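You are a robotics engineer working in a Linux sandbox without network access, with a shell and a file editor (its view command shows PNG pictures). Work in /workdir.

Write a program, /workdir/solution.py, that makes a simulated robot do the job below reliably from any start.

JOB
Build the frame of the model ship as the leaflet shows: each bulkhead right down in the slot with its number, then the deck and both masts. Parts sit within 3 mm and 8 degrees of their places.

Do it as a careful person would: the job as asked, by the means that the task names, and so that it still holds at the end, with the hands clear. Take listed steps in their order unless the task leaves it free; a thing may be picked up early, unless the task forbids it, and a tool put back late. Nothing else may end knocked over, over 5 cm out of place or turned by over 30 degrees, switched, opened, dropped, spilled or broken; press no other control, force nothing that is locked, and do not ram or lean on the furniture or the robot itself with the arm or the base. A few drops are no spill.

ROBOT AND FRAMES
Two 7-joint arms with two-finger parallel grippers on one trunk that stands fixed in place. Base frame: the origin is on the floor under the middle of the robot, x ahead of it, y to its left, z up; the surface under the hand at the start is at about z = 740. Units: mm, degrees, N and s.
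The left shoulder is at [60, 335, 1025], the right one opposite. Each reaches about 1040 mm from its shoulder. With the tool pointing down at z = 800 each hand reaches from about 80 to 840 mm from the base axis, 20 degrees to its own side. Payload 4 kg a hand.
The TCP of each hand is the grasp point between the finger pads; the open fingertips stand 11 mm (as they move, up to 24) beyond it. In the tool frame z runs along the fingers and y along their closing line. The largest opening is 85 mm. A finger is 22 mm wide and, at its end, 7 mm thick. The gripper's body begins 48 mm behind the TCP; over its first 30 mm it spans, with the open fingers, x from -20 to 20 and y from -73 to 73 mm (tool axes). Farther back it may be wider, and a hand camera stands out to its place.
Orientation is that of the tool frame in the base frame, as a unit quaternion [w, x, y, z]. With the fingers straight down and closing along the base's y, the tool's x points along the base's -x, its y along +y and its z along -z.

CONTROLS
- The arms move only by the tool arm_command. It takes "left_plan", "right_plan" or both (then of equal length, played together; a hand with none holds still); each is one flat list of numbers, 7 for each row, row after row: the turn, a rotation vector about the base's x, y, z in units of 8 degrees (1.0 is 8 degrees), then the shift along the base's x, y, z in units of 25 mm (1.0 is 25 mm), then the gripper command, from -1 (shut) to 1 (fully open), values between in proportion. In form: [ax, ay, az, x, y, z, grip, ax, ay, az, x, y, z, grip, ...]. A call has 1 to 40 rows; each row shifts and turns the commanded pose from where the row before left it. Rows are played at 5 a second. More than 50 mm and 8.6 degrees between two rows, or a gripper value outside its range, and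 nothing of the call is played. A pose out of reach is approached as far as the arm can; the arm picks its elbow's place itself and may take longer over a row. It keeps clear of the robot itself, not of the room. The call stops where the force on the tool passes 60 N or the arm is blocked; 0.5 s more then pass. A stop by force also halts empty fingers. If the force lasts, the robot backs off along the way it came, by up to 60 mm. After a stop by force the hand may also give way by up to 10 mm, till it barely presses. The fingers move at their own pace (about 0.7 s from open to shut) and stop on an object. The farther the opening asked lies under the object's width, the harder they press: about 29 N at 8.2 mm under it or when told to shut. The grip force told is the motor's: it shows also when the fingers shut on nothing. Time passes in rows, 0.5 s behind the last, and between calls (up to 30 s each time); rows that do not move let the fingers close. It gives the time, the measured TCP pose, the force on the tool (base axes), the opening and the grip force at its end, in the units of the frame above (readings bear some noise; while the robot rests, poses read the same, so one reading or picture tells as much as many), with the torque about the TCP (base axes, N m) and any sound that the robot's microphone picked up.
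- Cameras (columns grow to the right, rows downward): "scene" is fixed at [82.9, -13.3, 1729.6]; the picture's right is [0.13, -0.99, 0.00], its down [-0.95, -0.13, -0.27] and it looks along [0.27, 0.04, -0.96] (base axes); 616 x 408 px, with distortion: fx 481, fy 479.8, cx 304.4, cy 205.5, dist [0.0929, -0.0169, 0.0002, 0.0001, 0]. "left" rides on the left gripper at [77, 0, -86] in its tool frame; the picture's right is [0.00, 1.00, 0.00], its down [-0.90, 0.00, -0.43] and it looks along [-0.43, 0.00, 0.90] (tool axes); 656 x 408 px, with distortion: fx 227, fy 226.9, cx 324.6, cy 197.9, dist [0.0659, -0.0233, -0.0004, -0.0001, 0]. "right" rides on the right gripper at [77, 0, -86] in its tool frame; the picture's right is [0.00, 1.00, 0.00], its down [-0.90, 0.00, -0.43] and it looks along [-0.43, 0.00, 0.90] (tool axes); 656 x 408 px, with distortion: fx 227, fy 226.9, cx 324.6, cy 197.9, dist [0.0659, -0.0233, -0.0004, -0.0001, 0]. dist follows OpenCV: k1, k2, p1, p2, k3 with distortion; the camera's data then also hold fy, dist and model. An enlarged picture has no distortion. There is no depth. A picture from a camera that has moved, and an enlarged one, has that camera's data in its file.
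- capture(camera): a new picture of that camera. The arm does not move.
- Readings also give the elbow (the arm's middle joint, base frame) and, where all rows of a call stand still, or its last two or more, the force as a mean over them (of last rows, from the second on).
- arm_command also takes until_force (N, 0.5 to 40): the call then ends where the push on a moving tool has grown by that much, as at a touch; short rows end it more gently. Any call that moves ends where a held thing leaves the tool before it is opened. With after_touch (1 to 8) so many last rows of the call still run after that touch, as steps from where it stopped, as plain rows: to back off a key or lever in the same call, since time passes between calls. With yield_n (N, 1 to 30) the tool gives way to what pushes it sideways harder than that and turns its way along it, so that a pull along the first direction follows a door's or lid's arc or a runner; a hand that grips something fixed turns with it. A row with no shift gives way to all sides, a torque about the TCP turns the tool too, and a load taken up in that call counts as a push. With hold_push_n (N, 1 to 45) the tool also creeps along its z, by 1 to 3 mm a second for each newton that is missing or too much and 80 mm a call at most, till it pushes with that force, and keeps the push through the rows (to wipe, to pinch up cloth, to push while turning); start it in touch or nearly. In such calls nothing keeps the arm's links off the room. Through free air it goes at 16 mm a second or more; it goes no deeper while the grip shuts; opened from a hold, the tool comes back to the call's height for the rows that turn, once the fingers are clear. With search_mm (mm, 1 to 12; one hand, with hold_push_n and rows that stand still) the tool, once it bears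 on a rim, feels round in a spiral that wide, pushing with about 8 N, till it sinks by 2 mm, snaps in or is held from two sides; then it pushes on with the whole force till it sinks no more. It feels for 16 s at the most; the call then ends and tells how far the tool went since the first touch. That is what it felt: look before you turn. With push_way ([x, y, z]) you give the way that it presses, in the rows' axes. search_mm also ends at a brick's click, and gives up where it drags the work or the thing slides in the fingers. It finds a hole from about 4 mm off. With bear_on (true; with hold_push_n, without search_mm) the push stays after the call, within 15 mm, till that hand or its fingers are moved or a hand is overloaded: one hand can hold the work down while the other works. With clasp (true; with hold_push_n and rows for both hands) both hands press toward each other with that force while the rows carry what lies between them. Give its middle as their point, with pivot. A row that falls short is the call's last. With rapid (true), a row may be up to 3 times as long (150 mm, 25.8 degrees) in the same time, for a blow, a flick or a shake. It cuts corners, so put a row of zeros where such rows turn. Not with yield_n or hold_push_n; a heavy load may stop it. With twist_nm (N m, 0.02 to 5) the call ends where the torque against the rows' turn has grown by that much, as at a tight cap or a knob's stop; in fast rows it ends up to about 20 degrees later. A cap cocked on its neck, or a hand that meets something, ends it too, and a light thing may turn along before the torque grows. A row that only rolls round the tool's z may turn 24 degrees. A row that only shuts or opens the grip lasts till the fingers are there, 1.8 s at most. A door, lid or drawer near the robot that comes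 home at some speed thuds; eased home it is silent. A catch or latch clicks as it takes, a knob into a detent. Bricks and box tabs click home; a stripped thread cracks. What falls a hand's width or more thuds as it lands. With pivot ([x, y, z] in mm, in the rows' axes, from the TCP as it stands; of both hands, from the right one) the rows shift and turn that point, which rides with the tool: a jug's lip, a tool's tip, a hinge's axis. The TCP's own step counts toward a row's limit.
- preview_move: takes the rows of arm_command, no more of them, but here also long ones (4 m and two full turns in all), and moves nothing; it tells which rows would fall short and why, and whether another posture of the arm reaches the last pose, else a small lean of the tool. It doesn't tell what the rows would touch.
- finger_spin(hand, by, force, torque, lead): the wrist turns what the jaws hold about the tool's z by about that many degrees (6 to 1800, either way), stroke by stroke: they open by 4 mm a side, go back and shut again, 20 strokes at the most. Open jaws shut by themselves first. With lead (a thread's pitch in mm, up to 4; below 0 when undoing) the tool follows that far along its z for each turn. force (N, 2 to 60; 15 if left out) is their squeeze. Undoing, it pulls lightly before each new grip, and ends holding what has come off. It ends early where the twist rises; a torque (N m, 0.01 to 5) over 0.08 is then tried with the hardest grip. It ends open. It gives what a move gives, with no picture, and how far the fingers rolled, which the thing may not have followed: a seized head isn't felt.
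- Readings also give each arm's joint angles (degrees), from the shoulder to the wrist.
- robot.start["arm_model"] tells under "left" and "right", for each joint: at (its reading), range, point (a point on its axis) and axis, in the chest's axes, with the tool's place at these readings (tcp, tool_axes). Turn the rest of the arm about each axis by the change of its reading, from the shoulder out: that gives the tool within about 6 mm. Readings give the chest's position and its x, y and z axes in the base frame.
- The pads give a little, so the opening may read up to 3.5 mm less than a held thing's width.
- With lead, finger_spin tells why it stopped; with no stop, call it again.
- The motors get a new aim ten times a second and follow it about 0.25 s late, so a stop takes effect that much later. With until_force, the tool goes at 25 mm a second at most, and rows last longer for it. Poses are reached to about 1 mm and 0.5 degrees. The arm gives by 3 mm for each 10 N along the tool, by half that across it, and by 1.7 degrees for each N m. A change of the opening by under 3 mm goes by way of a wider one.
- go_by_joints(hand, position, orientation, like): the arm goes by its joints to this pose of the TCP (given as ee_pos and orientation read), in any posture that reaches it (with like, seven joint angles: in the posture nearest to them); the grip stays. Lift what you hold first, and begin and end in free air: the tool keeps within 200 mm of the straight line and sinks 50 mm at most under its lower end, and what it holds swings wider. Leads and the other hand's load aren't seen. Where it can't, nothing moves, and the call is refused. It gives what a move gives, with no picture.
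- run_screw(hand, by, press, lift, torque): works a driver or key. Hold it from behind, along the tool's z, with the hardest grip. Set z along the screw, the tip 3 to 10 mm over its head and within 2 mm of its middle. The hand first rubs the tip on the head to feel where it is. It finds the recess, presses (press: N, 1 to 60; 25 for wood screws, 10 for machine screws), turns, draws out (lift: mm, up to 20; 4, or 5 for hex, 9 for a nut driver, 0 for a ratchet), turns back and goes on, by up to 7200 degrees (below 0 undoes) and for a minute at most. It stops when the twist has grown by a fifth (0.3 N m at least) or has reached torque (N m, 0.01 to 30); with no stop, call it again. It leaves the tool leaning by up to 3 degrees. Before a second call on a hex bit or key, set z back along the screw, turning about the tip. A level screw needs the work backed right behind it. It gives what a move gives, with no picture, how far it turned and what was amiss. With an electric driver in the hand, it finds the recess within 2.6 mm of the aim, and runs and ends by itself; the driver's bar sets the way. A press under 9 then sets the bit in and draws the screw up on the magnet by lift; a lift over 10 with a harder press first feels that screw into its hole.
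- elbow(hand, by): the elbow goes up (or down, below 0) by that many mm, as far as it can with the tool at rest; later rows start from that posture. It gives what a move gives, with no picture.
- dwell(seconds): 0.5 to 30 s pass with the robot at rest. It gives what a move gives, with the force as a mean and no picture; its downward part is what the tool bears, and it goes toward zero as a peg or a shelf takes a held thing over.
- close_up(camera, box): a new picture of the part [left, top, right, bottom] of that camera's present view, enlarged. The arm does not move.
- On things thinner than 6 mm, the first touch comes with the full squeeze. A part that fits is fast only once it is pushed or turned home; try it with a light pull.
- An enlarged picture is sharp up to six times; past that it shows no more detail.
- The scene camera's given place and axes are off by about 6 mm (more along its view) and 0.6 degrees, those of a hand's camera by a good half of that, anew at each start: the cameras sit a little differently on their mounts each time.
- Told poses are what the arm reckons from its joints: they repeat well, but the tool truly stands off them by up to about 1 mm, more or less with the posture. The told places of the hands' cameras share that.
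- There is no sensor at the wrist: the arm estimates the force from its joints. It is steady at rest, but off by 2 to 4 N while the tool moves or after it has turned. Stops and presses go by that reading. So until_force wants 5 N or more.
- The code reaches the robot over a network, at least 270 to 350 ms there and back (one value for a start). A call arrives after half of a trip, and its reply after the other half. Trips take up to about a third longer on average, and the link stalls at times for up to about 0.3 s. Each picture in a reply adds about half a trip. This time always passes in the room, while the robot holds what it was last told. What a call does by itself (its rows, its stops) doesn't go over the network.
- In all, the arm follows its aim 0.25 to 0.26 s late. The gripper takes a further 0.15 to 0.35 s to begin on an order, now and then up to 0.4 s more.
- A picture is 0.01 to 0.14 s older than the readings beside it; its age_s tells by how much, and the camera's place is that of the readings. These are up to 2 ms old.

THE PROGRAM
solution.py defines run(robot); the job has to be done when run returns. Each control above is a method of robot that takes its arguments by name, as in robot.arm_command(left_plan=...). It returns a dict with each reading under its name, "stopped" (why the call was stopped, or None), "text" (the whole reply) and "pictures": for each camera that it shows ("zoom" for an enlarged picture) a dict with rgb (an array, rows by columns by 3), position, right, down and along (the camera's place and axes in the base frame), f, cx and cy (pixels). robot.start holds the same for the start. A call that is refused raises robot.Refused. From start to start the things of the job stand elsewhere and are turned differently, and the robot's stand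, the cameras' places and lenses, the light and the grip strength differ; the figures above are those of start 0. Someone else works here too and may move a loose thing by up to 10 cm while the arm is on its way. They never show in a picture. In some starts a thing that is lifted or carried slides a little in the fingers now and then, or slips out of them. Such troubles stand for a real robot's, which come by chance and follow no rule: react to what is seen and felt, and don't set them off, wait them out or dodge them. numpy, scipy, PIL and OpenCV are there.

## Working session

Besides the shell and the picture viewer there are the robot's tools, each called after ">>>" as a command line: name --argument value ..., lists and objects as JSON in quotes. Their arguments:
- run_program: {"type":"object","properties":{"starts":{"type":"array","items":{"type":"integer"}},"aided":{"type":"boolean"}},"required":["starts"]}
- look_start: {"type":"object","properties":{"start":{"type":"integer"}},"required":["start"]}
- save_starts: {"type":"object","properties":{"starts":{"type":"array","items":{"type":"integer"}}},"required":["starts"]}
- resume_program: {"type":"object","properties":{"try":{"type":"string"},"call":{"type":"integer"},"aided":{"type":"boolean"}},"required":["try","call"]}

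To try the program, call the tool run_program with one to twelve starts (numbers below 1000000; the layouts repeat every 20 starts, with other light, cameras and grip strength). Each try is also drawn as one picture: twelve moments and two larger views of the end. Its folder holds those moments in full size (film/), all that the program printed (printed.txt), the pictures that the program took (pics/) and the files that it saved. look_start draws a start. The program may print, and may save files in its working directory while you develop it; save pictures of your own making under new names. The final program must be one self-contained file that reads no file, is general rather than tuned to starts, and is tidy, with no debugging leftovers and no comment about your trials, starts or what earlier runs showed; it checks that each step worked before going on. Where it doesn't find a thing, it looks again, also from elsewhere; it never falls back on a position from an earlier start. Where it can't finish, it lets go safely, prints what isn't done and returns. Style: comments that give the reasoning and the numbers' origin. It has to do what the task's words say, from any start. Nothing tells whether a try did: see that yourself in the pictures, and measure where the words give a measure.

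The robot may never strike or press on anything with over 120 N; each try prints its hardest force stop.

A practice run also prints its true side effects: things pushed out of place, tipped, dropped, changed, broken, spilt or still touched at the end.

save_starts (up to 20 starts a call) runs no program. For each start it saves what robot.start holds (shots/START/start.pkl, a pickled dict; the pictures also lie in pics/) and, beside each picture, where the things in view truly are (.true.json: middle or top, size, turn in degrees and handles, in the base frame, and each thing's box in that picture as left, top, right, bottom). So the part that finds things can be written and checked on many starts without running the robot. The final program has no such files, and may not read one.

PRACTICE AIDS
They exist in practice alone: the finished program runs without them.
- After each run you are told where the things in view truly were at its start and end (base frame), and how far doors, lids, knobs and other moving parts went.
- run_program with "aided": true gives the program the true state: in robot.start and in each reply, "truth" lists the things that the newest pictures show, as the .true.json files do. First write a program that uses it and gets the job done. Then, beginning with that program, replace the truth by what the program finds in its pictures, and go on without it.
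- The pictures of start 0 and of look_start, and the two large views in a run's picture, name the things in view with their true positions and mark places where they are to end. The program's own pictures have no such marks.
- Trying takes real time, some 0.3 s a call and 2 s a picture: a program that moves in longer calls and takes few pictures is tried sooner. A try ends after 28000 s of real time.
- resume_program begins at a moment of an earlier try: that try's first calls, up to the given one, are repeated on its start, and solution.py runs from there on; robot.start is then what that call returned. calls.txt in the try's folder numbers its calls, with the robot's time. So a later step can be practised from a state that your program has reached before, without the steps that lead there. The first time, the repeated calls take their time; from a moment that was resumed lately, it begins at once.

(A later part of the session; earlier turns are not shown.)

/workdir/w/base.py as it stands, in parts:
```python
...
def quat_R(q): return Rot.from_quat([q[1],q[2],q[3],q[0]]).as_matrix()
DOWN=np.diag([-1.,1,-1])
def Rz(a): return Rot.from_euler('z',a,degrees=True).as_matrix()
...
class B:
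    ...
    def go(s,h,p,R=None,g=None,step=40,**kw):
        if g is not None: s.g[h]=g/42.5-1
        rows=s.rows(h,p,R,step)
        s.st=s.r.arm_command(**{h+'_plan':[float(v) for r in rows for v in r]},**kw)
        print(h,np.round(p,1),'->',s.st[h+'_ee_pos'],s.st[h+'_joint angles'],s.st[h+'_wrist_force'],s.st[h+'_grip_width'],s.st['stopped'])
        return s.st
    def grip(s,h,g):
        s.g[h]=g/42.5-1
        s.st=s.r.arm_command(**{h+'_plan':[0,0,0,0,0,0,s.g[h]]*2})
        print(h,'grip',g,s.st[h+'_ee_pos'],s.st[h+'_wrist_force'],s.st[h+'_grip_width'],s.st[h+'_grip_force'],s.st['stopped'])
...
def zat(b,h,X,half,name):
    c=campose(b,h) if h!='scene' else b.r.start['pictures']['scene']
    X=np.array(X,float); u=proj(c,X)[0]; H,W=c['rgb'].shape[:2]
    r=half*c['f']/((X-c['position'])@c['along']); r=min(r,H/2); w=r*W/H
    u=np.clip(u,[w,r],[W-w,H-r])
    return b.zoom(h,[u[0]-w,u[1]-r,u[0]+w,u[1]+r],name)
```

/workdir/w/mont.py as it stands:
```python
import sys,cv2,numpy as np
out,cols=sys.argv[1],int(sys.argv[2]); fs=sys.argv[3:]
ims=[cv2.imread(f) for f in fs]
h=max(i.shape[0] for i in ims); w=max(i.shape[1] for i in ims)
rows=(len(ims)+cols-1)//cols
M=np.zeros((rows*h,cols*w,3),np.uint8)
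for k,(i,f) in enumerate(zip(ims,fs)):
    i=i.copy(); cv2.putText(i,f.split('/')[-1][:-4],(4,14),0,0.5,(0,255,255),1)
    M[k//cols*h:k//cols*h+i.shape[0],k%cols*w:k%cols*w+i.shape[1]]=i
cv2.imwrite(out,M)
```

View /workdir/w/a.png

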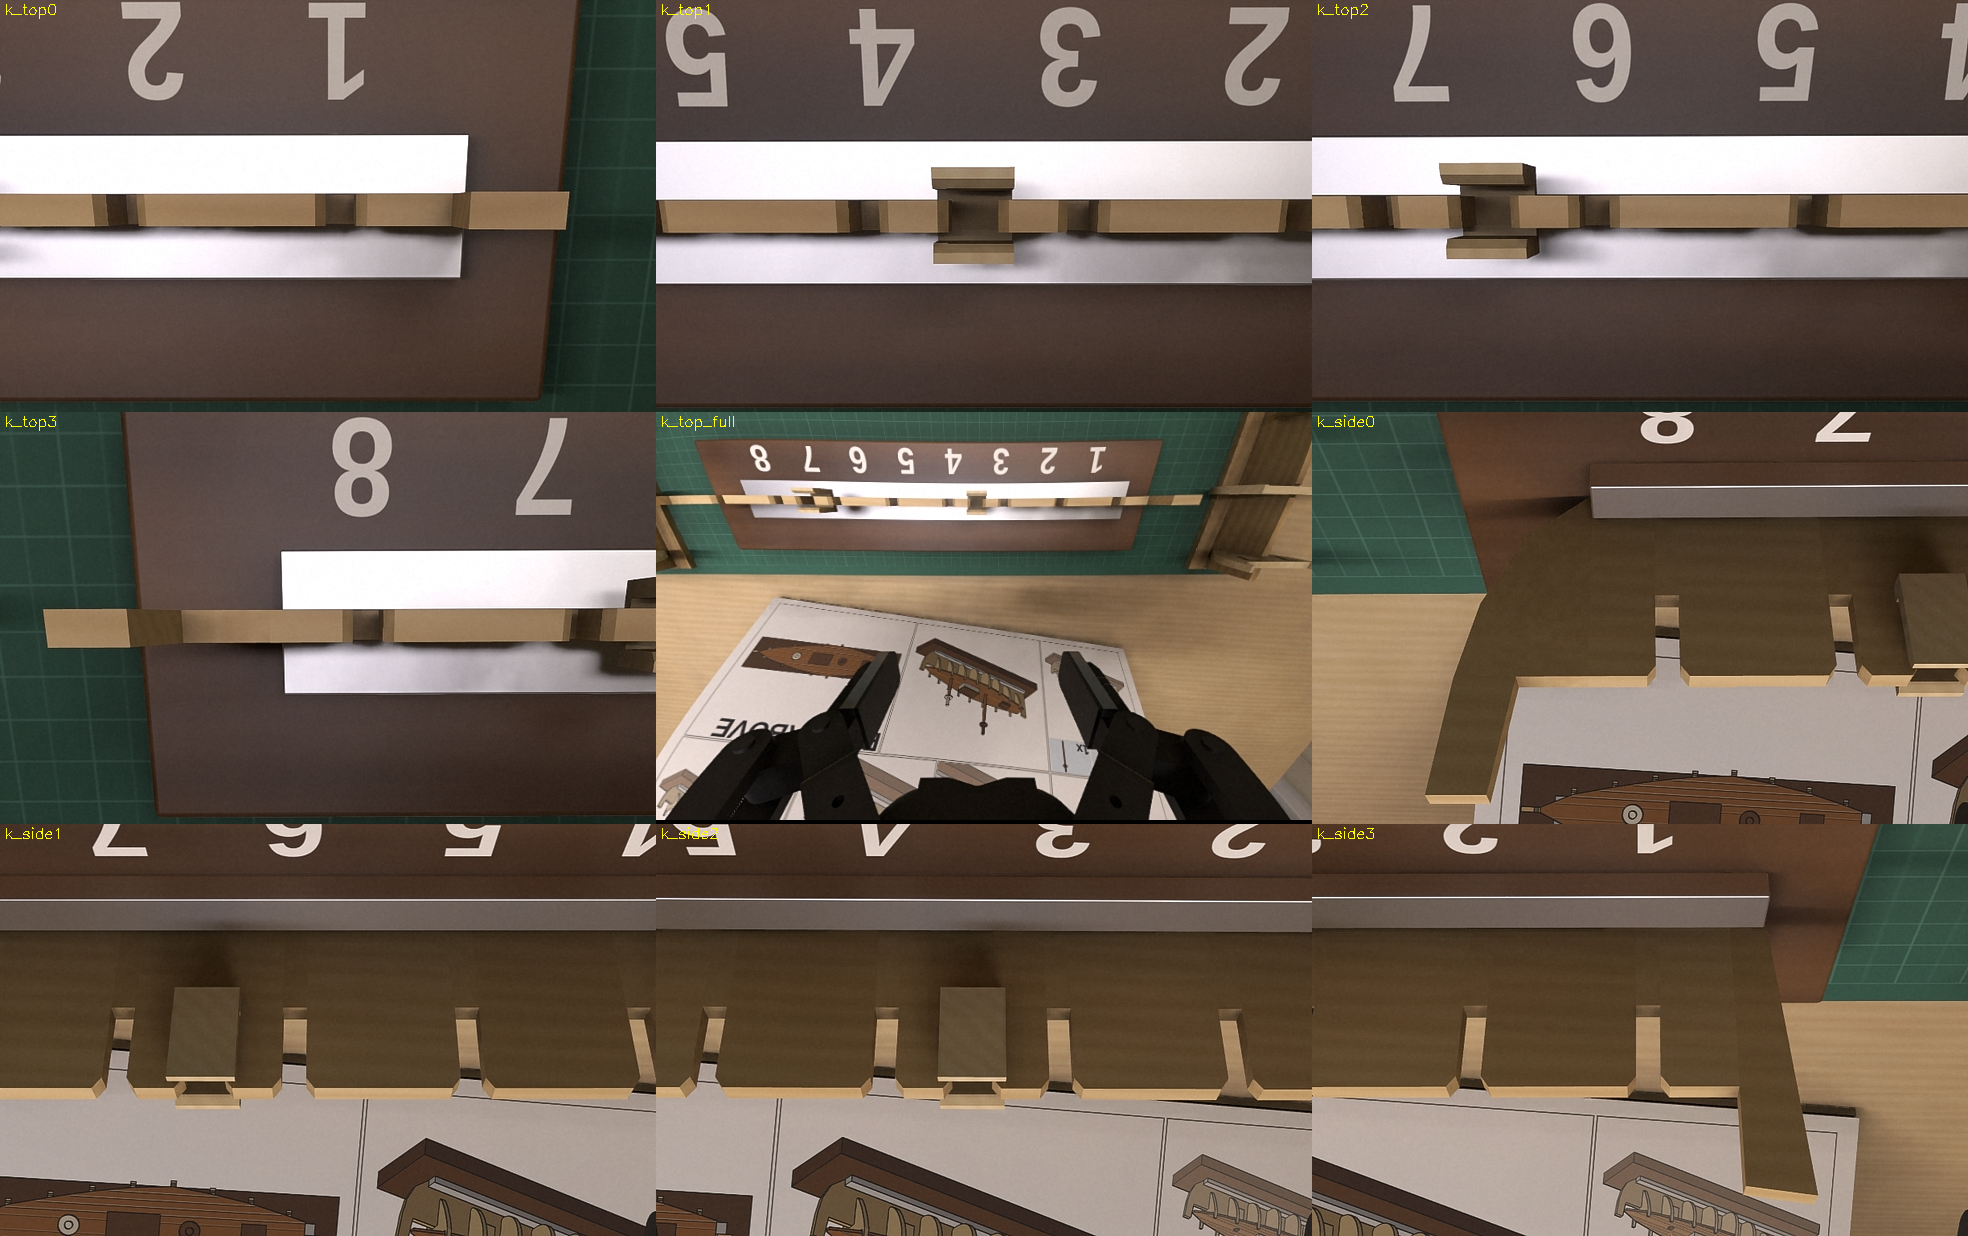

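View /workdir/w/b.png

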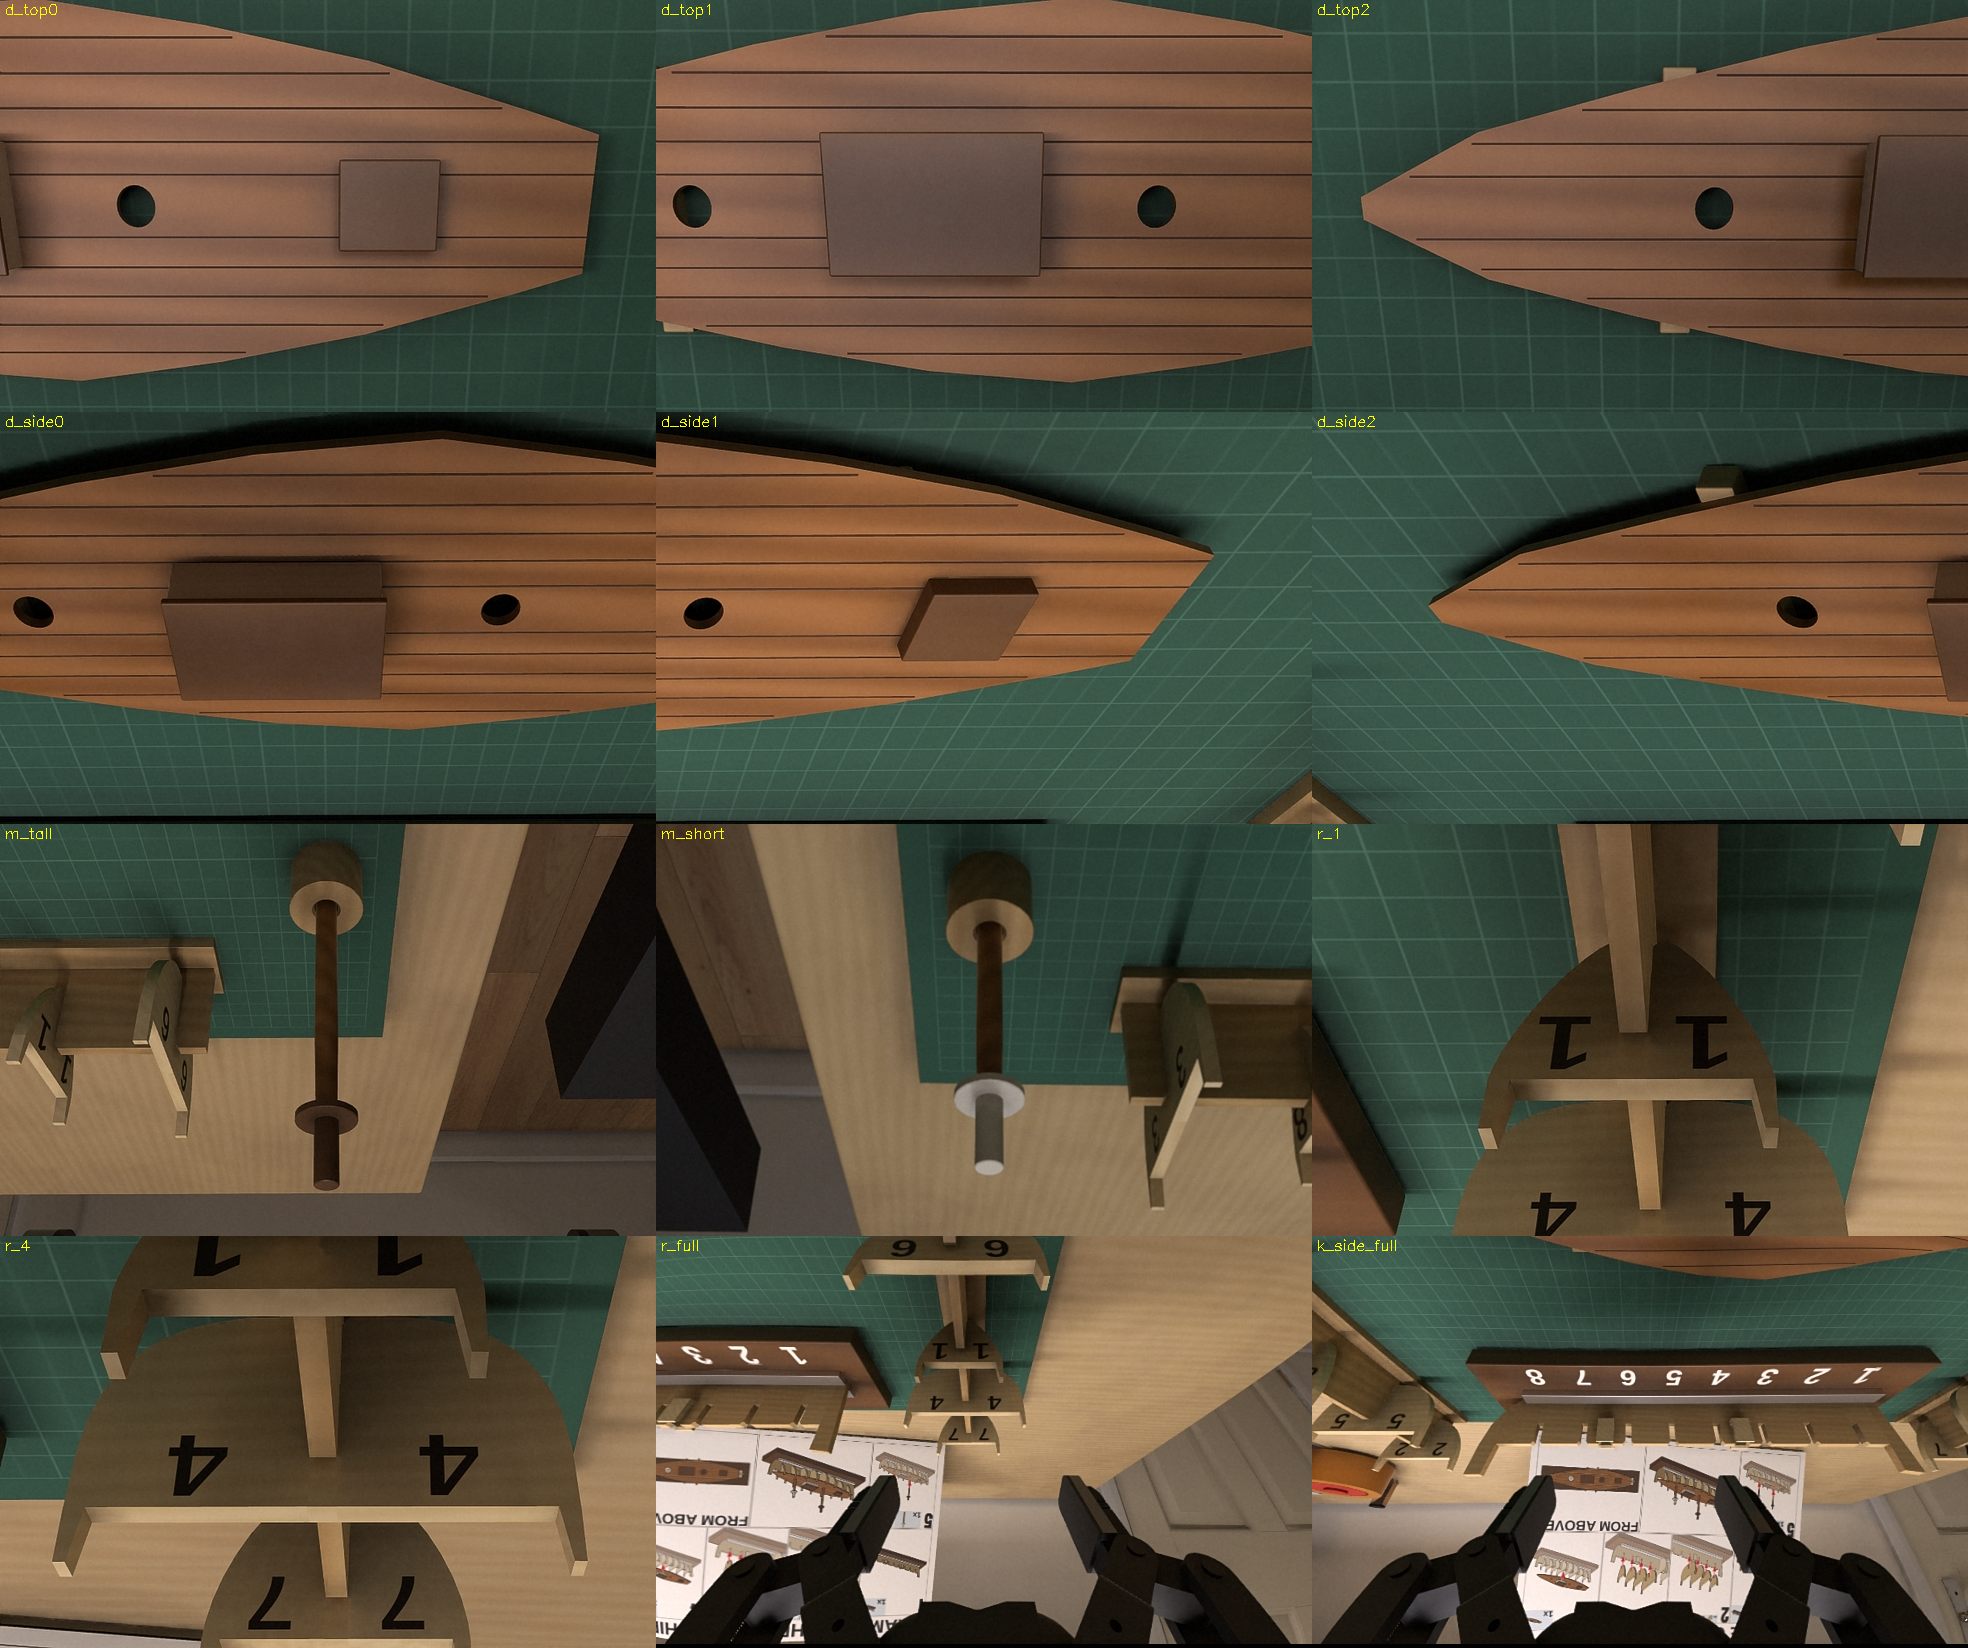

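```bash
cd /workdir; cat > w/tri.py <<'EOF'
import sys; sys.path.insert(0,'w')
from base import *
from scipy.optimize import least_squares
d='runs/003_start4/'
A=['k_top0','k_top1','k_top2','k_top3','k_top_full','k_side0','k_side1','k_side2','k_side3']
Bn=['d_top0','d_top1','d_top2','d_side0','d_side1','d_side2','m_tall','m_short','r_1','r_4','r_full','k_side_full']
P={n:pickle.load(open(d+n+'.pkl','rb')) for n in A+Bn}
def ob(L,u,v):
    k=int(v//412)*3+int(u//656); return L[k],u%656,v%412
a=lambda *l:[ob(A,*x) for x in l]; b=lambda *l:[ob(Bn,*x) for x in l]
pts={
'stern top aft near':a((569,192),(1817,1195)),
'stern top fore near':a((470,192),(1744,1187)),
'stern top aft far':a((566,229),(1814,1201)),
'stern root near':a((453,193),(1738,1087)),
'rail aft near top':a((468,135),(1769,896)),
'rail fore near top':a((282,551),(1591,487)),
'stem top fore near':a((43,609),(1425,795)),
'stem top aft near':a((128,609),(1489,797)),
'stem top fore far':a((47,648),(1428,803)),
'stem root near':a((181,609),(1517,677)),
'sockA near aft':a((1014,167),(1005,1077)),
'sockA near fore':a((931,167),(938,1077)),
'sockA far aft':a((1013,264),(1004,1108)),
'sockF near aft':a((1524,163),(235,1077)),
'sockF near fore':a((1439,163),(166,1077)),
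'sockF far aft':a((1529,258),(240,1108)),
's1 aft':a((366,194),(1671,1087)),
's1 fore':a((316,194),(1627,1087)),
's2 aft':a((146,194),(1489,1087)),
's2 fore':a((93,194),(1445,1087),(1281,201),(1216,1088)),
's3 aft':a((1110,200),(1084,1088)),
's3 fore':a((1059,200),(1040,1088)),
's4 aft':a((888,200),(906,1088)),
's4 fore':a((836,200),(861,1088)),
's6 aft':a((1620,195),(315,1088)),
's5 fore':a((1789,195),(449,1088)),
's5 aft':a((1841,195),(493,1088)),
's8 aft':a((393,609),(1689,675)),
's8 fore':a((342,609),(1646,676)),
'base far aft':a((543,401),(1823,1001)),
'base far fore':a((155,816),(1487,598)),
'deck holeA':b((136,205.5),(1156.5,206),(501,609.5),(703.5,613)),
'deck holeF':b((692,206),(1714,208),(33,612),(1797,612)),
'cabin near fore':b((820,132),(161,602),(1878,135)),
'cabin near aft':b((1044,133),(387,602)),
'cabin far fore':b((830,276),(181,699)),
'cabin far aft':b((1040,276),(381,699)),
'deck stern near':b((599,134),(1214,554)),
'deck stern far':b((583,273),(1131,660)),
'deck bow near':b((1361,197),(1429,605)),
'deck bow far':b((1364,219),(1442,622)),
'deck wide far':b((81,380),(1072,382),(410,729)),
'deck8 near':b((1479,131),(1521,553)),
'deck8 far':b((1488,279),(1594,664)),
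'hatch near aft':b((441,160),(1038,594)),
'hatch far fore':b((339,251),(901,660)),
'b1 hornL out':b((1478,1129),(101,1353)),
'b1 hornR out':b((1779,1129),(489,1353)),
}
def ray(n,u,v,x):
    p=P[n]; R=quat_R(p['state']['left_orientation'])
    dR=R@Rot.from_rotvec(np.radians(x[3:6])).as_matrix()@R.T
    r=p['right']*(u-p['cx'])/p['f']+p['down']*(v-p['cy'])/p['f']+p['along']
    r=dR@r
    return p['position']+R@x[:3],r/np.linalg.norm(r)
def tri(o,x):
    rs=[ray(*k,x) for k in o]
    Ms=[np.eye(3)-np.outer(r,r) for c,r in rs]
    X=np.linalg.solve(sum(Ms),sum(M@c for M,(c,r) in zip(Ms,rs)))
    return X,np.concatenate([M@(X-c) for M,(c,r) in zip(Ms,rs)])
def f(x):
    T={k:tri(o,x) for k,o in pts.items() if k[:2]!='b1'}
    y=(T['rail aft near top'][0]+T['rail fore near top'][0])/2
    return np.concatenate([t[1]/.2 for t in T.values()]+[x[:3]/3,x[3:]/.3])
s=least_squares(f,np.zeros(6),loss='soft_l1'); x=s.x; print(x)
O=np.array([493,50,751])
for k,o in pts.items():
    if k[:2]=='b1': continue
    X,r=tri(o,x); print(k,np.round(X-O,1),round(np.abs(r).max(),2))
def onx(n,u,v,X0):
    c,r=ray(*ob(n,u,v),x); return np.round(c+r*(X0-c[0])/r[0]-[0,318,751],1)
for uv in[(53,1561),(71,1561),(88,1508),(559,1506),(573,1560),(588,1560),(308,1457),(336,1456),(293,1316)]: print(uv,onx(Bn,*uv,484.5))
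for uv in[(1478,1129),(1495,1129),(1511,1079),(1751,1079),(1763,1129),(1779,1129),(1620,1032),(1647,1032),(1598,942),(1665,941),(1610,950)]: print(uv,onx(Bn,*uv,432.5))
for uv in[(1636,1006),(1660,1006),(1636,1079),(1661,1079),(1765,928),(1593,517),(1480,603),(1510,555),(1550,520)]: print(uv,onx(A,*uv,490)+[0,268,0])
EOF
python3 w/tri.py
```

```text
[ 2.10642292  0.1851084  -0.28635867 -0.16243126 -0.04238735 -0.14501077]
stern top aft near [ -3.5 165.9  90.8] 0.02
stern top fore near [ -3.5 151.6  89.1] 0.01
stern top aft far [  1.5 166.2  90.2] 0.01
stern root near [ -3.5 151.8  67. ] 0.12
rail aft near top [-14.6 159.8  25.1] 0.05
rail fore near top [ -14.7 -149.7   26. ] 0.23
stem top fore near [  -3.6 -181.2   93.4] 0.0
stem top aft near [  -3.6 -168.7   93.8] 0.09
stem top fore far [   1.6 -181.5   93.2] 0.14
stem root near [  -3.7 -164.9   67.6] 0.06
sockA near aft [-8.6 44.7 67. ] 0.08
sockA near fore [-8.5 30.9 67. ] 0.16
sockA far aft [ 6.6 44.9 66.7] 0.17
sockF near aft [ -8.2 -68.8  67. ] 0.08
sockF near fore [ -8.2 -83.1  67. ] 0.01
sockF far aft [  6.6 -68.8  66.8] 0.21
s1 aft [ -3.3 137.4  66.9] 0.28
s1 fore [ -3.3 128.5  66.8] 0.07
s2 aft [-3.3 99.5 66.8] 0.04
s2 fore [-3.3 90.2 66.7] 0.49
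s3 aft [-3.6 61.4 66.8] 0.25
s3 fore [-3.6 52.4 66.9] 0.04
s4 aft [-3.5 23.7 67.1] 0.43
s4 fore [-3.5 14.5 67.1] 0.13
s6 aft [ -3.4 -52.5  67. ] 0.05
s5 fore [ -3.4 -23.9  67. ] 0.27
s5 aft [ -3.4 -14.8  67. ] 0.07
s8 aft [  -3.7 -128.9   67.2] 0.03
s8 fore [  -3.7 -137.7   67.4] 0.16
base far aft [ 41.3 182.8  17.2] 0.06
base far fore [  40.4 -181.5   20.1] 0.14
deck holeA [-141.    43.     9.9] 0.09
deck holeF [-140.9  -71.2   10.2] 0.19
cabin near fore [-155.8  -36.1   24.4] 0.22
cabin near aft [-155.7   13.7   24.5] 0.14
cabin far fore [-125.8  -36.2   24.4] 0.22
cabin far aft [-126.    13.9   24.8] 0.03
deck stern near [-156.8  155.5    9.5] 0.02
deck stern far [-125.7  155.7    9.8] 0.04
deck bow near [-143.2 -158.    10.1] 0.05
deck bow far [-138.3 -157.9   10.4] 0.02
deck wide far [-98.5  24.2  10.1] 0.14
deck8 near [-157.4 -127.8   10.1] 0.04
deck8 far [-124.4 -128.3   10.2] 0.06
hatch near aft [-150.9  117.1   15.4] 0.08
hatch far fore [-131.    93.2   15.3] 0.05
(53, 1561) [484.5 -48.1  70.5]
(71, 1561) [484.5 -44.9  70.5]
(88, 1508) [484.5 -43.6  58.8]
(559, 1506) [484.5  44.4  58.4]
(573, 1560) [484.5  45.9  70.4]
(588, 1560) [484.5  48.6  70.4]
(308, 1457) [484.5  -3.   46.8]
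(336, 1456) [484.5   2.4  46.6]
(293, 1316) [484.5  -7.7   9.2]
(1478, 1129) [432.5 -26.5  70.3]
(1495, 1129) [432.5 -23.5  70.3]
(1511, 1079) [432.5 -22.3  57.9]
(1751, 1079) [432.5  21.7  58. ]
(1763, 1129) [432.5  23.4  70.3]
(1779, 1129) [432.5  26.2  70.3]
(1620, 1032) [432.5  -3.   45.2]
(1647, 1032) [432.5   2.2  45.2]
(1598, 942) [432.5  -9.   17.4]
(1665, 941) [432.5   5.   17.1]
(1610, 950) [432.5  -6.4  20.1]
(1636, 1006) [490.  130.3  46.6]
(1660, 1006) [490.  135.6  46.6]
(1636, 1079) [490.  130.3  64.8]
(1661, 1079) [490.  135.6  64.8]
(1765, 928) [490.  160.4  25.2]
(1593, 517) [ 490.  -150.    25.4]
(1480, 603) [ 490.  -174.3   48.9]
(1510, 555) [ 490.  -168.6   36.1]
(1550, 520) [ 490.  -160.    26.2]
```

```bash
cd /workdir; cat w/base.py > solution.py; cat >> solution.py <<'EOF'
W={1:52,2:72,3:86,4:96,5:90,6:78,7:62,8:44}
def run(robot):
    b=B(robot)
    T=robot.start['truth']
    K=np.array([t for t in T if t['name']=='keel'][0]['centre']); K[2]=751
    P=lambda x,y,z:K+[x,y,z]
    def fine(h,p,R=None):
        b.go(h,p,R); b.go(h,p,R)
    def tr(*names):
        for t in b.st['truth']:
            if t['name'] in names and not any(t['centre']==u['centre'] for u in T): print('   T',t['name'],np.array(t['centre'])-K,t['size'],t['yaw'],t['tilt'],t['foot_top_z'])
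    b.go('right',P(-183,-130,80),DOWN,g=0)
    b.go('right',P(-183,-130,10),DOWN,step=2,until_force=6)
    print(robot.dwell(seconds=1)['text'])
    b.go('right',P(-183,-130,200),DOWN)
    b.go('right',P(-20,-150,180),Rz(90)@DOWN if 0 else DOWN,g=85)
    for n in (4,1):
        c=np.array([t for t in T if t['name']=='bulkhead' and t['size'][1]==W[n]][0]['centre'])
        R=Rz(90)@DOWN
        off=19 if n==4 else 16
        g=np.array([c[0],c[1]+off,811-22+24])
        b.go('left',g+[0,0,120],R,g=25)
        fine('left',g+[0,0,45],R)
        zat(b,'left',c,60,f'a{n}_pre')
        fine('left',g,R)
        b.grip('left',0); tr('bulkhead')
        zat(b,'left',c,70,f'a{n}_grip')
        b.go('left',g+[0,0,50],R,step=10); tr('bulkhead')
        b.go('left',g+[0,0,110],R)
        s=P(off,171-38*n,67-22+24)
        b.go('left',s+[0,0,100],DOWN);tr('bulkhead')
        fine('left',s+[0,0,55],DOWN);tr('bulkhead')
        zat(b,'left',s+[-off,0,25],70,f'a{n}_hov')
        zat(b,'right',s+[-off,0,25],60,f'a{n}_other')
        zat(b,'scene',s+[-off,0,25],60,f'a{n}_scene')
        for z in(40,30,20,10,5,0,-3):
            b.go('left',s+[0,0,z],DOWN,step=3,until_force=8);tr('bulkhead','keel')
            if b.st['stopped']: print(b.st['text'][:300]); break
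        b.grip('left',13); tr('bulkhead','keel')
        zat(b,'right',s+[-off,0,-15],60,f'a{n}_in')
        b.go('left',s+[0,0,100],DOWN);tr('bulkhead','keel')
EOF
```

```text
(no output)
```

>>> run_program --starts '[4]' --aided true

```text
start 4: the program ran to its end; ended at 84 s after 53 calls; force stops 0; side effects: none; picture: runs/004_start4/film.png
truly, at the start (base frame, mm): bulkhead middle [435.0, 318.0, 796.0], turned 0.0 degrees; bulkhead middle [539.0, -218.0, 794.0], turned 0.0 degrees; bulkhead middle [383.0, -218.0, 793.0], turned 0.0 degrees; bulkhead middle [487.0, 318.0, 792.0], turned 0.0 degrees; bulkhead middle [487.0, -218.0, 793.0], turned 0.0 degrees; bulkhead middle [383.0, 318.0, 793.0], turned 0.0 degrees; bulkhead middle [539.0, 318.0, 794.0], turned 0.0 degrees; bulkhead middle [435.0, -218.0, 796.0], turned 0.0 degrees; deck middle [353.0, 49.0, 768.0], turned -90.0 degrees; tall mast middle [315.0, 265.0, 819.0], turned -90.0 degrees; short mast middle [315.0, -165.0, 805.0], turned -90.0 degrees; keel middle [493.0, 50.0, 798.0], turned -90.0 degrees; ship project board middle [425.0, 50.0, 770.0], turned -90.0 degrees; ship leaflet middle [723.0, 49.0, 873.0], turned -100.0 degrees; red tape gun middle [669.0, -506.0, 769.0], turned 10.0 degrees
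truly, at the end (base frame, mm): bulkhead middle [493.0, 183.0, 814.0], turned -90.0 degrees; bulkhead middle [539.0, -218.0, 794.0], turned 0.0 degrees; bulkhead middle [383.0, -218.0, 793.0], turned 0.0 degrees; bulkhead middle [493.0, 69.0, 810.0], turned -90.0 degrees; bulkhead middle [487.0, -218.0, 793.0], turned 0.0 degrees; bulkhead middle [383.0, 318.0, 793.0], turned 0.0 degrees; bulkhead middle [539.0, 318.0, 794.0], turned 0.0 degrees; bulkhead middle [435.0, -218.0, 796.0], turned 0.0 degrees; deck middle [353.0, 49.0, 768.0], turned -90.0 degrees; tall mast middle [315.0, 265.0, 819.0], turned -90.0 degrees; short mast middle [315.0, -165.0, 805.0], turned -90.0 degrees; keel middle [493.0, 50.0, 798.0], turned -90.0 degrees; ship project board middle [425.0, 50.0, 770.0], turned -90.0 degrees; ship leaflet middle [723.0, 49.0, 873.0], turned -100.0 degrees
1.0] 5.1 None
left [509. 183. 875.] -> [509.1, 183.5, 875.1] [-16.9, 49.1, -62.8, 94.4, 47.5, 67.1, 121.8] [-0.6, 0.7, -1.5] 5.1 None
   T bulkhead [  0. 134. 107.] [5.0, 52.0, 53.0] -90.0 0 [832.0, 885.0]
   T bulkhead [ 0. 19. 59.] [5.0, 96.0, 61.0] -90.0 0 [780.0, 841.0]
left [509. 183. 860.] -> [509.3, 183.5, 860.1] [-17.0, 50.6, -62.1, 95.3, 48.4, 65.3, 121.9] [-0.3, -0.8, -0.5] 5.1 None
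   T bulkhead [  0. 134.  92.] [5.0, 52.0, 53.0] -91.0 1 [817.0, 870.0]
   T bulkhead [ 0. 19. 59.] [5.0, 96.0, 61.0] -90.0 0 [780.0, 841.0]
left [509. 183. 850.] -> [509.1, 183.3, 850.3] [-16.5, 50.9, -61.1, 96.4, 49.5, 63.6, 120.3] [0.3, 0.3, 0.9] 5.1 None
   T bulkhead [  0. 133.  82.] [5.0, 52.0, 53.0] -90.0 0 [807.0, 860.0]
   T bulkhead [ 0. 19. 59.] [5.0, 96.0, 61.0] -90.0 0 [780.0, 841.0]
left [509. 183. 840.] -> [509.2, 182.8, 839.9] [-16.0, 51.9, -60.3, 96.4, 50.1, 63.0, 120.1] [-0.1, 2.4, 0.3] 5.1 None
   T bulkhead [  0. 133.  72.] [5.0, 52.0, 53.0] -90.0 0 [797.0, 850.0]
   T bulkhead [ 0. 19. 59.] [5.0, 96.0, 61.0] -90.0 0 [780.0, 841.0]
left [509. 183. 830.] -> [509.3, 182.9, 831.0] [-15.7, 52.4, -59.5, 97.2, 51.1, 61.6, 119.3] [2.6, 1.3, 2.6] 5.1 None
   T bulkhead [  0. 133.  63.] [5.0, 52.0, 53.0] -90.0 0 [788.0, 841.0]
   T bulkhead [ 0. 19. 59.] [5.0, 96.0, 61.0] -90.0 0 [780.0, 841.0]
left [509. 183. 825.] -> [509.4, 182.9, 831.0] [-15.7, 52.4, -59.5, 97.2, 51.0, 61.6, 119.4] [1.2, 0.2, 1.1] 5.1 stopped in row 3 (left hand): the force on the tool changed by as much as was asked; the commanded pose now lies on the row's line, as far along as the tool got
   T bulkhead [  0. 133.  63.] [5.0, 52.0, 53.0] -90.0 0 [788.0, 841.0]
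   T bulkhead [ 0. 19. 59.] [5.0, 96.0, 61.0] -90.0 0 [780.0, 841.0]
t: 79.5
left_ee_pos: [509.4, 182.9, 831.0]
left_orientation: [0.001, 0.0, 1.0, 0.0]
left_wrist_force: [1.2, 0.2, 1.1]
left_torque: [0.07, 0.09, -0.1]
left_grip_width: 5.1
left_grip_force: 21.5
left_joint angles: [-15.7, 52.4, -59.5, 97.2, 51.0, 61.6, 119.4]
left_elbow: [375.2, 428.0, 1285.9]
right_e
left grip 13 [509.0, 182.5, 830.8] [0.6, -0.5, -0.8] 12.7 0.0 None
   T bulkhead [  0. 133.  63.] [5.0, 52.0, 53.0] -90.0 0 [788.0, 841.0]
   T bulkhead [ 0. 19. 59.] [5.0, 96.0, 61.0] -90.0 0 [780.0, 841.0]
left [509. 183. 920.] -> [508.5, 182.4, 920.3] [-18.1, 45.5, -65.2, 91.1, 43.1, 71.7, 125.2] [0.8, 0.7, -2.2] 12.7 None
   T bulkhead [  0. 133.  63.] [5.0, 52.0, 53.0] -90.0 0 [788.0, 841.0]
   T bulkhead [ 0. 19. 59.] [5.0, 96.0, 61.0] -90.0 0 [780.0, 841.0]
```

```bash
cd /workdir; d=$(ls -d runs/*|tail -1); echo $d; head -c 6000 $d/printed.txt | cut -c1-200;  python3 w/mont.py w/a.png 3 $d/a4_{pre,grip,hov,other,scene,in}.png $d/a1_{hov,other,in}.png
```

```text
runs/004_start4
right [310. -80. 831.] -> [309.8, -80.3, 830.8] [11.7, 34.6, -46.5, 120.1, 38.6, 41.5, 96.4] [1.1, 1.2, -1.5] 0.0 None
right [310. -80. 761.] -> [309.8, -80.3, 775.3] [18.0, 40.3, -37.6, 123.2, 48.1, 31.8, 88.4] [-1.1, 0.4, 2.0] 0.0 stopped in row 30 (right hand): the force on the tool changed by as much as was asked;
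t: 11.2
left_ee_pos: [412.4, 203.7, 1091.0]
left_orientation: [0.0, -0.001, 1.0, 0.0]
left_wrist_force: [-0.3, -0.7, -1.2]
left_mean force: [-0.37, -0.69, -1.31]
left_torque: [0.2, 0.23, -0.09]
left_grip_width: 85.3
left_grip_force: 0.0
left_joint angles: [-33.9, 26.9, -82.5, 87.3, 26.7, 89.1, 131.8]
left_elbow: [206.9, 442.0, 1402.9]
right_ee_pos: [310.0, -80.3, 775.4]
right_orientation: [0.001, -0.001, 1.0, 0.003]
right_wrist_force: [-1.1, 0.3, 1.4]
right_mean force: [-1.11, 0.28, 1.49]
right_torque: [-0.15, -0.14, -0.11]
right_grip_width: 0.0
right_grip_force: 17.6
right_joint angles: [18.0, 40.3, -37.6, 123.2, 48.1, 31.8, 88.4]
right_elbow: [317.9, -253.1, 1348.0]
chest position: [-0.2, 0.0, 1024.8]
chest axes: [[1.0, 0.0, 0.0], [0.0, 1.0, 0.0], [0.0, 0.0, 1.0]]
right [310. -80. 951.] -> [309.5, -79.4, 950.7] [-0.4, 23.2, -60.5, 109.9, 23.5, 60.2, 109.8] [-0.4, 0.0, -0.4] 0.0 None
right [ 473. -100.  931.] -> [474.4, -100.0, 930.3] [-2.4, 39.2, -52.8, 89.4, 32.2, 68.2, 123.6] [-0.9, -0.4, -0.8] 85.3 None
left [487. 337. 933.] -> [486.7, 336.9, 932.4] [-32.8, 30.6, -47.0, 99.0, 25.0, 61.4, 67.4] [-0.1, 1.5, 5.6] 25.1 None
left [487. 337. 858.] -> [487.0, 336.3, 857.8] [-29.6, 37.1, -43.1, 104.8, 32.0, 51.1, 61.5] [0.1, 1.4, 5.2] 25.1 None
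left [487. 337. 858.] -> [487.6, 338.2, 858.2] [-29.8, 37.1, -43.1, 104.8, 32.1, 50.9, 61.6] [0.0, 1.4, 5.6] 25.1 None
left [487. 337. 813.] -> [485.9, 336.3, 812.8] [-26.9, 41.1, -39.0, 107.6, 36.3, 44.4, 58.0] [-1.2, 1.4, 6.0] 25.1 None
left [487. 337. 813.] -> [488.3, 337.2, 813.4] [-26.9, 41.2, -38.9, 107.2, 36.1, 44.7, 57.8] [-0.4, 1.0, 5.3] 25.1 None
left grip 0 [487.4, 337.2, 813.0] [-2.9, 2.3, 4.6] 5.1 21.3 None
   T bulkhead [ -6. 268.  42.] [5.0, 96.0, 61.0] 0.0 0 [762.0, 823.0]
left [487. 337. 863.] -> [486.9, 336.9, 863.8] [-29.7, 36.3, -43.0, 104.7, 31.2, 51.4, 61.8] [-0.7, 0.9, 3.8] 4.9 None
   T bulkhead [ -6. 268.  92.] [5.0, 96.0, 61.0] 0.0 0 [813.0, 874.0]
left [487. 337. 923.] -> [487.6, 337.1, 922.9] [-32.4, 31.5, -46.8, 99.8, 26.0, 60.2, 66.8] [-0.9, 1.8, 4.5] 4.9 None
left [512.  69. 920.] -> [511.2, 70.1, 920.7] [-1.3, 49.3, -62.2, 81.0, 44.0, 75.4, 117.0] [0.7, 0.0, 0.1] 4.9 None
   T bulkhead [ -1.  20. 149.] [5.0, 96.0, 61.0] -90.0 0 [869.0, 930.0]
left [512.  69. 875.] -> [512.2, 69.5, 874.3] [-0.7, 53.3, -60.6, 83.4, 47.3, 71.4, 114.8] [0.4, 0.4, 0.1] 4.9 None
left [512.  69. 875.] -> [511.7, 68.1, 874.7] [-0.5, 53.2, -60.6, 83.4, 47.2, 71.4, 114.7] [1.0, 0.6, 0.2] 4.9 None
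   T bulkhead [  0.  18. 103.] [5.0, 96.0, 61.0] -90.0 1 [823.0, 885.0]
left [512.  69. 860.] -> [512.6, 69.5, 859.9] [-0.6, 54.0, -59.6, 84.8, 48.3, 69.2, 113.6] [-0.1, -1.0, 0.3] 4.9 None
   T bulkhead [ 1. 19. 88.] [5.0, 96.0, 61.0] -90.0 0 [809.0, 870.0]
left [512.  69. 850.] -> [511.9, 68.6, 850.3] [-0.4, 54.6, -59.0, 85.5, 48.9, 68.0, 113.0] [0.6, -0.2, -0.2] 4.9 None
   T bulkhead [ 0. 19. 79.] [5.0, 96.0, 61.0] -90.0 0 [799.0, 861.0]
left [512.  69. 840.] -> [511.9, 69.2, 839.4] [-0.3, 55.5, -58.4, 86.2, 49.8, 66.8, 113.0] [-0.9, 0.7, 0.2] 4.9 None
   T bulkhead [ 0. 19. 68.] [5.0, 96.0, 61.0] -90.0 0 [788.0, 850.0]
left [512.  69. 830.] -> [511.7, 69.2, 830.9] [0.1, 55.8, -57.6, 86.9, 50.5, 65.7, 111.9] [1.4, 0.8, 1.8] 4.9 None
   T bulkhead [ 0. 19. 59.] [5.0, 96.0, 61.0] -90.0 0 [780.0, 841.0]
left [512.  69. 825.] -> [512.3, 69.2, 830.9] [0.0, 56.1, -57.7, 86.4, 50.1, 65.9, 112.4] [0.1, 0.0, 0.0] 4.9 stopped in row 2 (left hand): the force on the tool changed by as much as was asked; the c
   T bulkhead [ 0. 19. 60.] [5.0, 96.0, 61.0] -90.0 1 [779.0, 842.0]
t: 46.0
left_ee_pos: [512.3, 69.2, 830.9]
left_orientation: [-0.001, -0.001, 1.0, -0.001]
left_wrist_force: [0.1, 0.0, 0.0]
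left_torque: [-0.17, -0.09, -0.05]
left_grip_width: 4.9
left_grip_force: 21.3
left_joint angles: [0.0, 56.1, -57.7, 86.4, 50.1, 65.9, 112.4]
left_elbow: [405.9, 338.0, 1264.1]

left grip 13 [511.6, 69.3, 831.0] [1.4, -0.9, -2.2] 12.7 0.0 None
   T bulkhead [ 0. 19. 59.] [5.0, 96.0, 61.0] -90.0 0 [780.0, 841.0]
left [512.  69. 920.] -> [512.2, 68.8, 920.3] [-0.9, 49.6, -61.8, 80.1, 43.6, 75.8, 117.3] [0.2, -1.6, -2.1] 12.7 None
   T bulkhead [ 0. 19. 59.] [5.0, 96.0, 61.0] -90.0 0 [780.0, 841.0]
left [435. 334. 933.] -> [435.0, 334.5, 932.9] [-37.2, 24.4, -49.4, 108.2, 21.8, 57.3, 68.4] [-1.0, 1.7, 2.9] 24.8 None
left [435. 334. 858.] -> [434.3, 332.7, 858.4] [-31.9, 31.7, -43.9, 114.6, 30.6, 45.8, 60.4] [-1.0, 1.5, 4.8] 24.8 None
left [435. 334. 858.] -> [435.2, 335.2, 857.4] [-32.0, 31.8, -43.6, 114.5, 30.6, 45.7, 60.3] [-1.2, 0.7, 3.5] 24.8 None
left [435. 334. 813.] -> [434.9, 333.2, 812.8] [-27.6, 36.4, -38.3, 117.2, 36.0, 38.7, 55.3] [0.2, 1.6, 4.5] 24.8 None
left [435. 334. 813.] -> [435.5, 334.5, 813.5] [-27.9, 36.4, -38.5, 117.1, 36.2, 38.8, 56.0] [-1.4, 0.4, 4.1] 24.8 None
left grip 0 [435.3, 334.5, 813.3] [-1.4, 0.5, 4.5] 5.1 21.8 None
   T bulkhead [-58. 268.  46.] [5.0, 52.0, 53.0] -1.0 0 [770.0, 823.0]
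   T bulkhead [ 0. 19. 59.] [5.0, 96.0, 61.0] -90.0 0 [780.0, 841.0]
left [435. 334. 863.] -> [435.7, 334.1, 863.3] [-32.0, 31.0, -43.8, 114.2, 29.8, 46.3, 60.8] [-1.2, 1.5, 2.6] 5.1 None
   T bulkhead [-57. 268.  96.] [5.0, 52.0, 53.0] 0.0 0 [820.0, 873.0]
   T bulkhead [ 0. 19. 59.] [5.0, 96.0, 61.0] -90.0 0 [780.0, 841.0]
left [435. 334. 923.] -> [434.1, 334.1, 923.4] [-36.6, 25.1, -48.8, 109.4, 22.9, 55.6, 67.0] [-1.2, 2.1, 1.9] 5.1 None
left [509. 183. 920.] -> [508.7, 181.6, 918.8] [-18.0, 46.0, -65.3, 90.8, 43.2, 72.0, 125.3] [-0.4, 0.0, -1.6] 5.1 None
   T bulkhead [ -1. 132. 151.] [5.0, 52.
```

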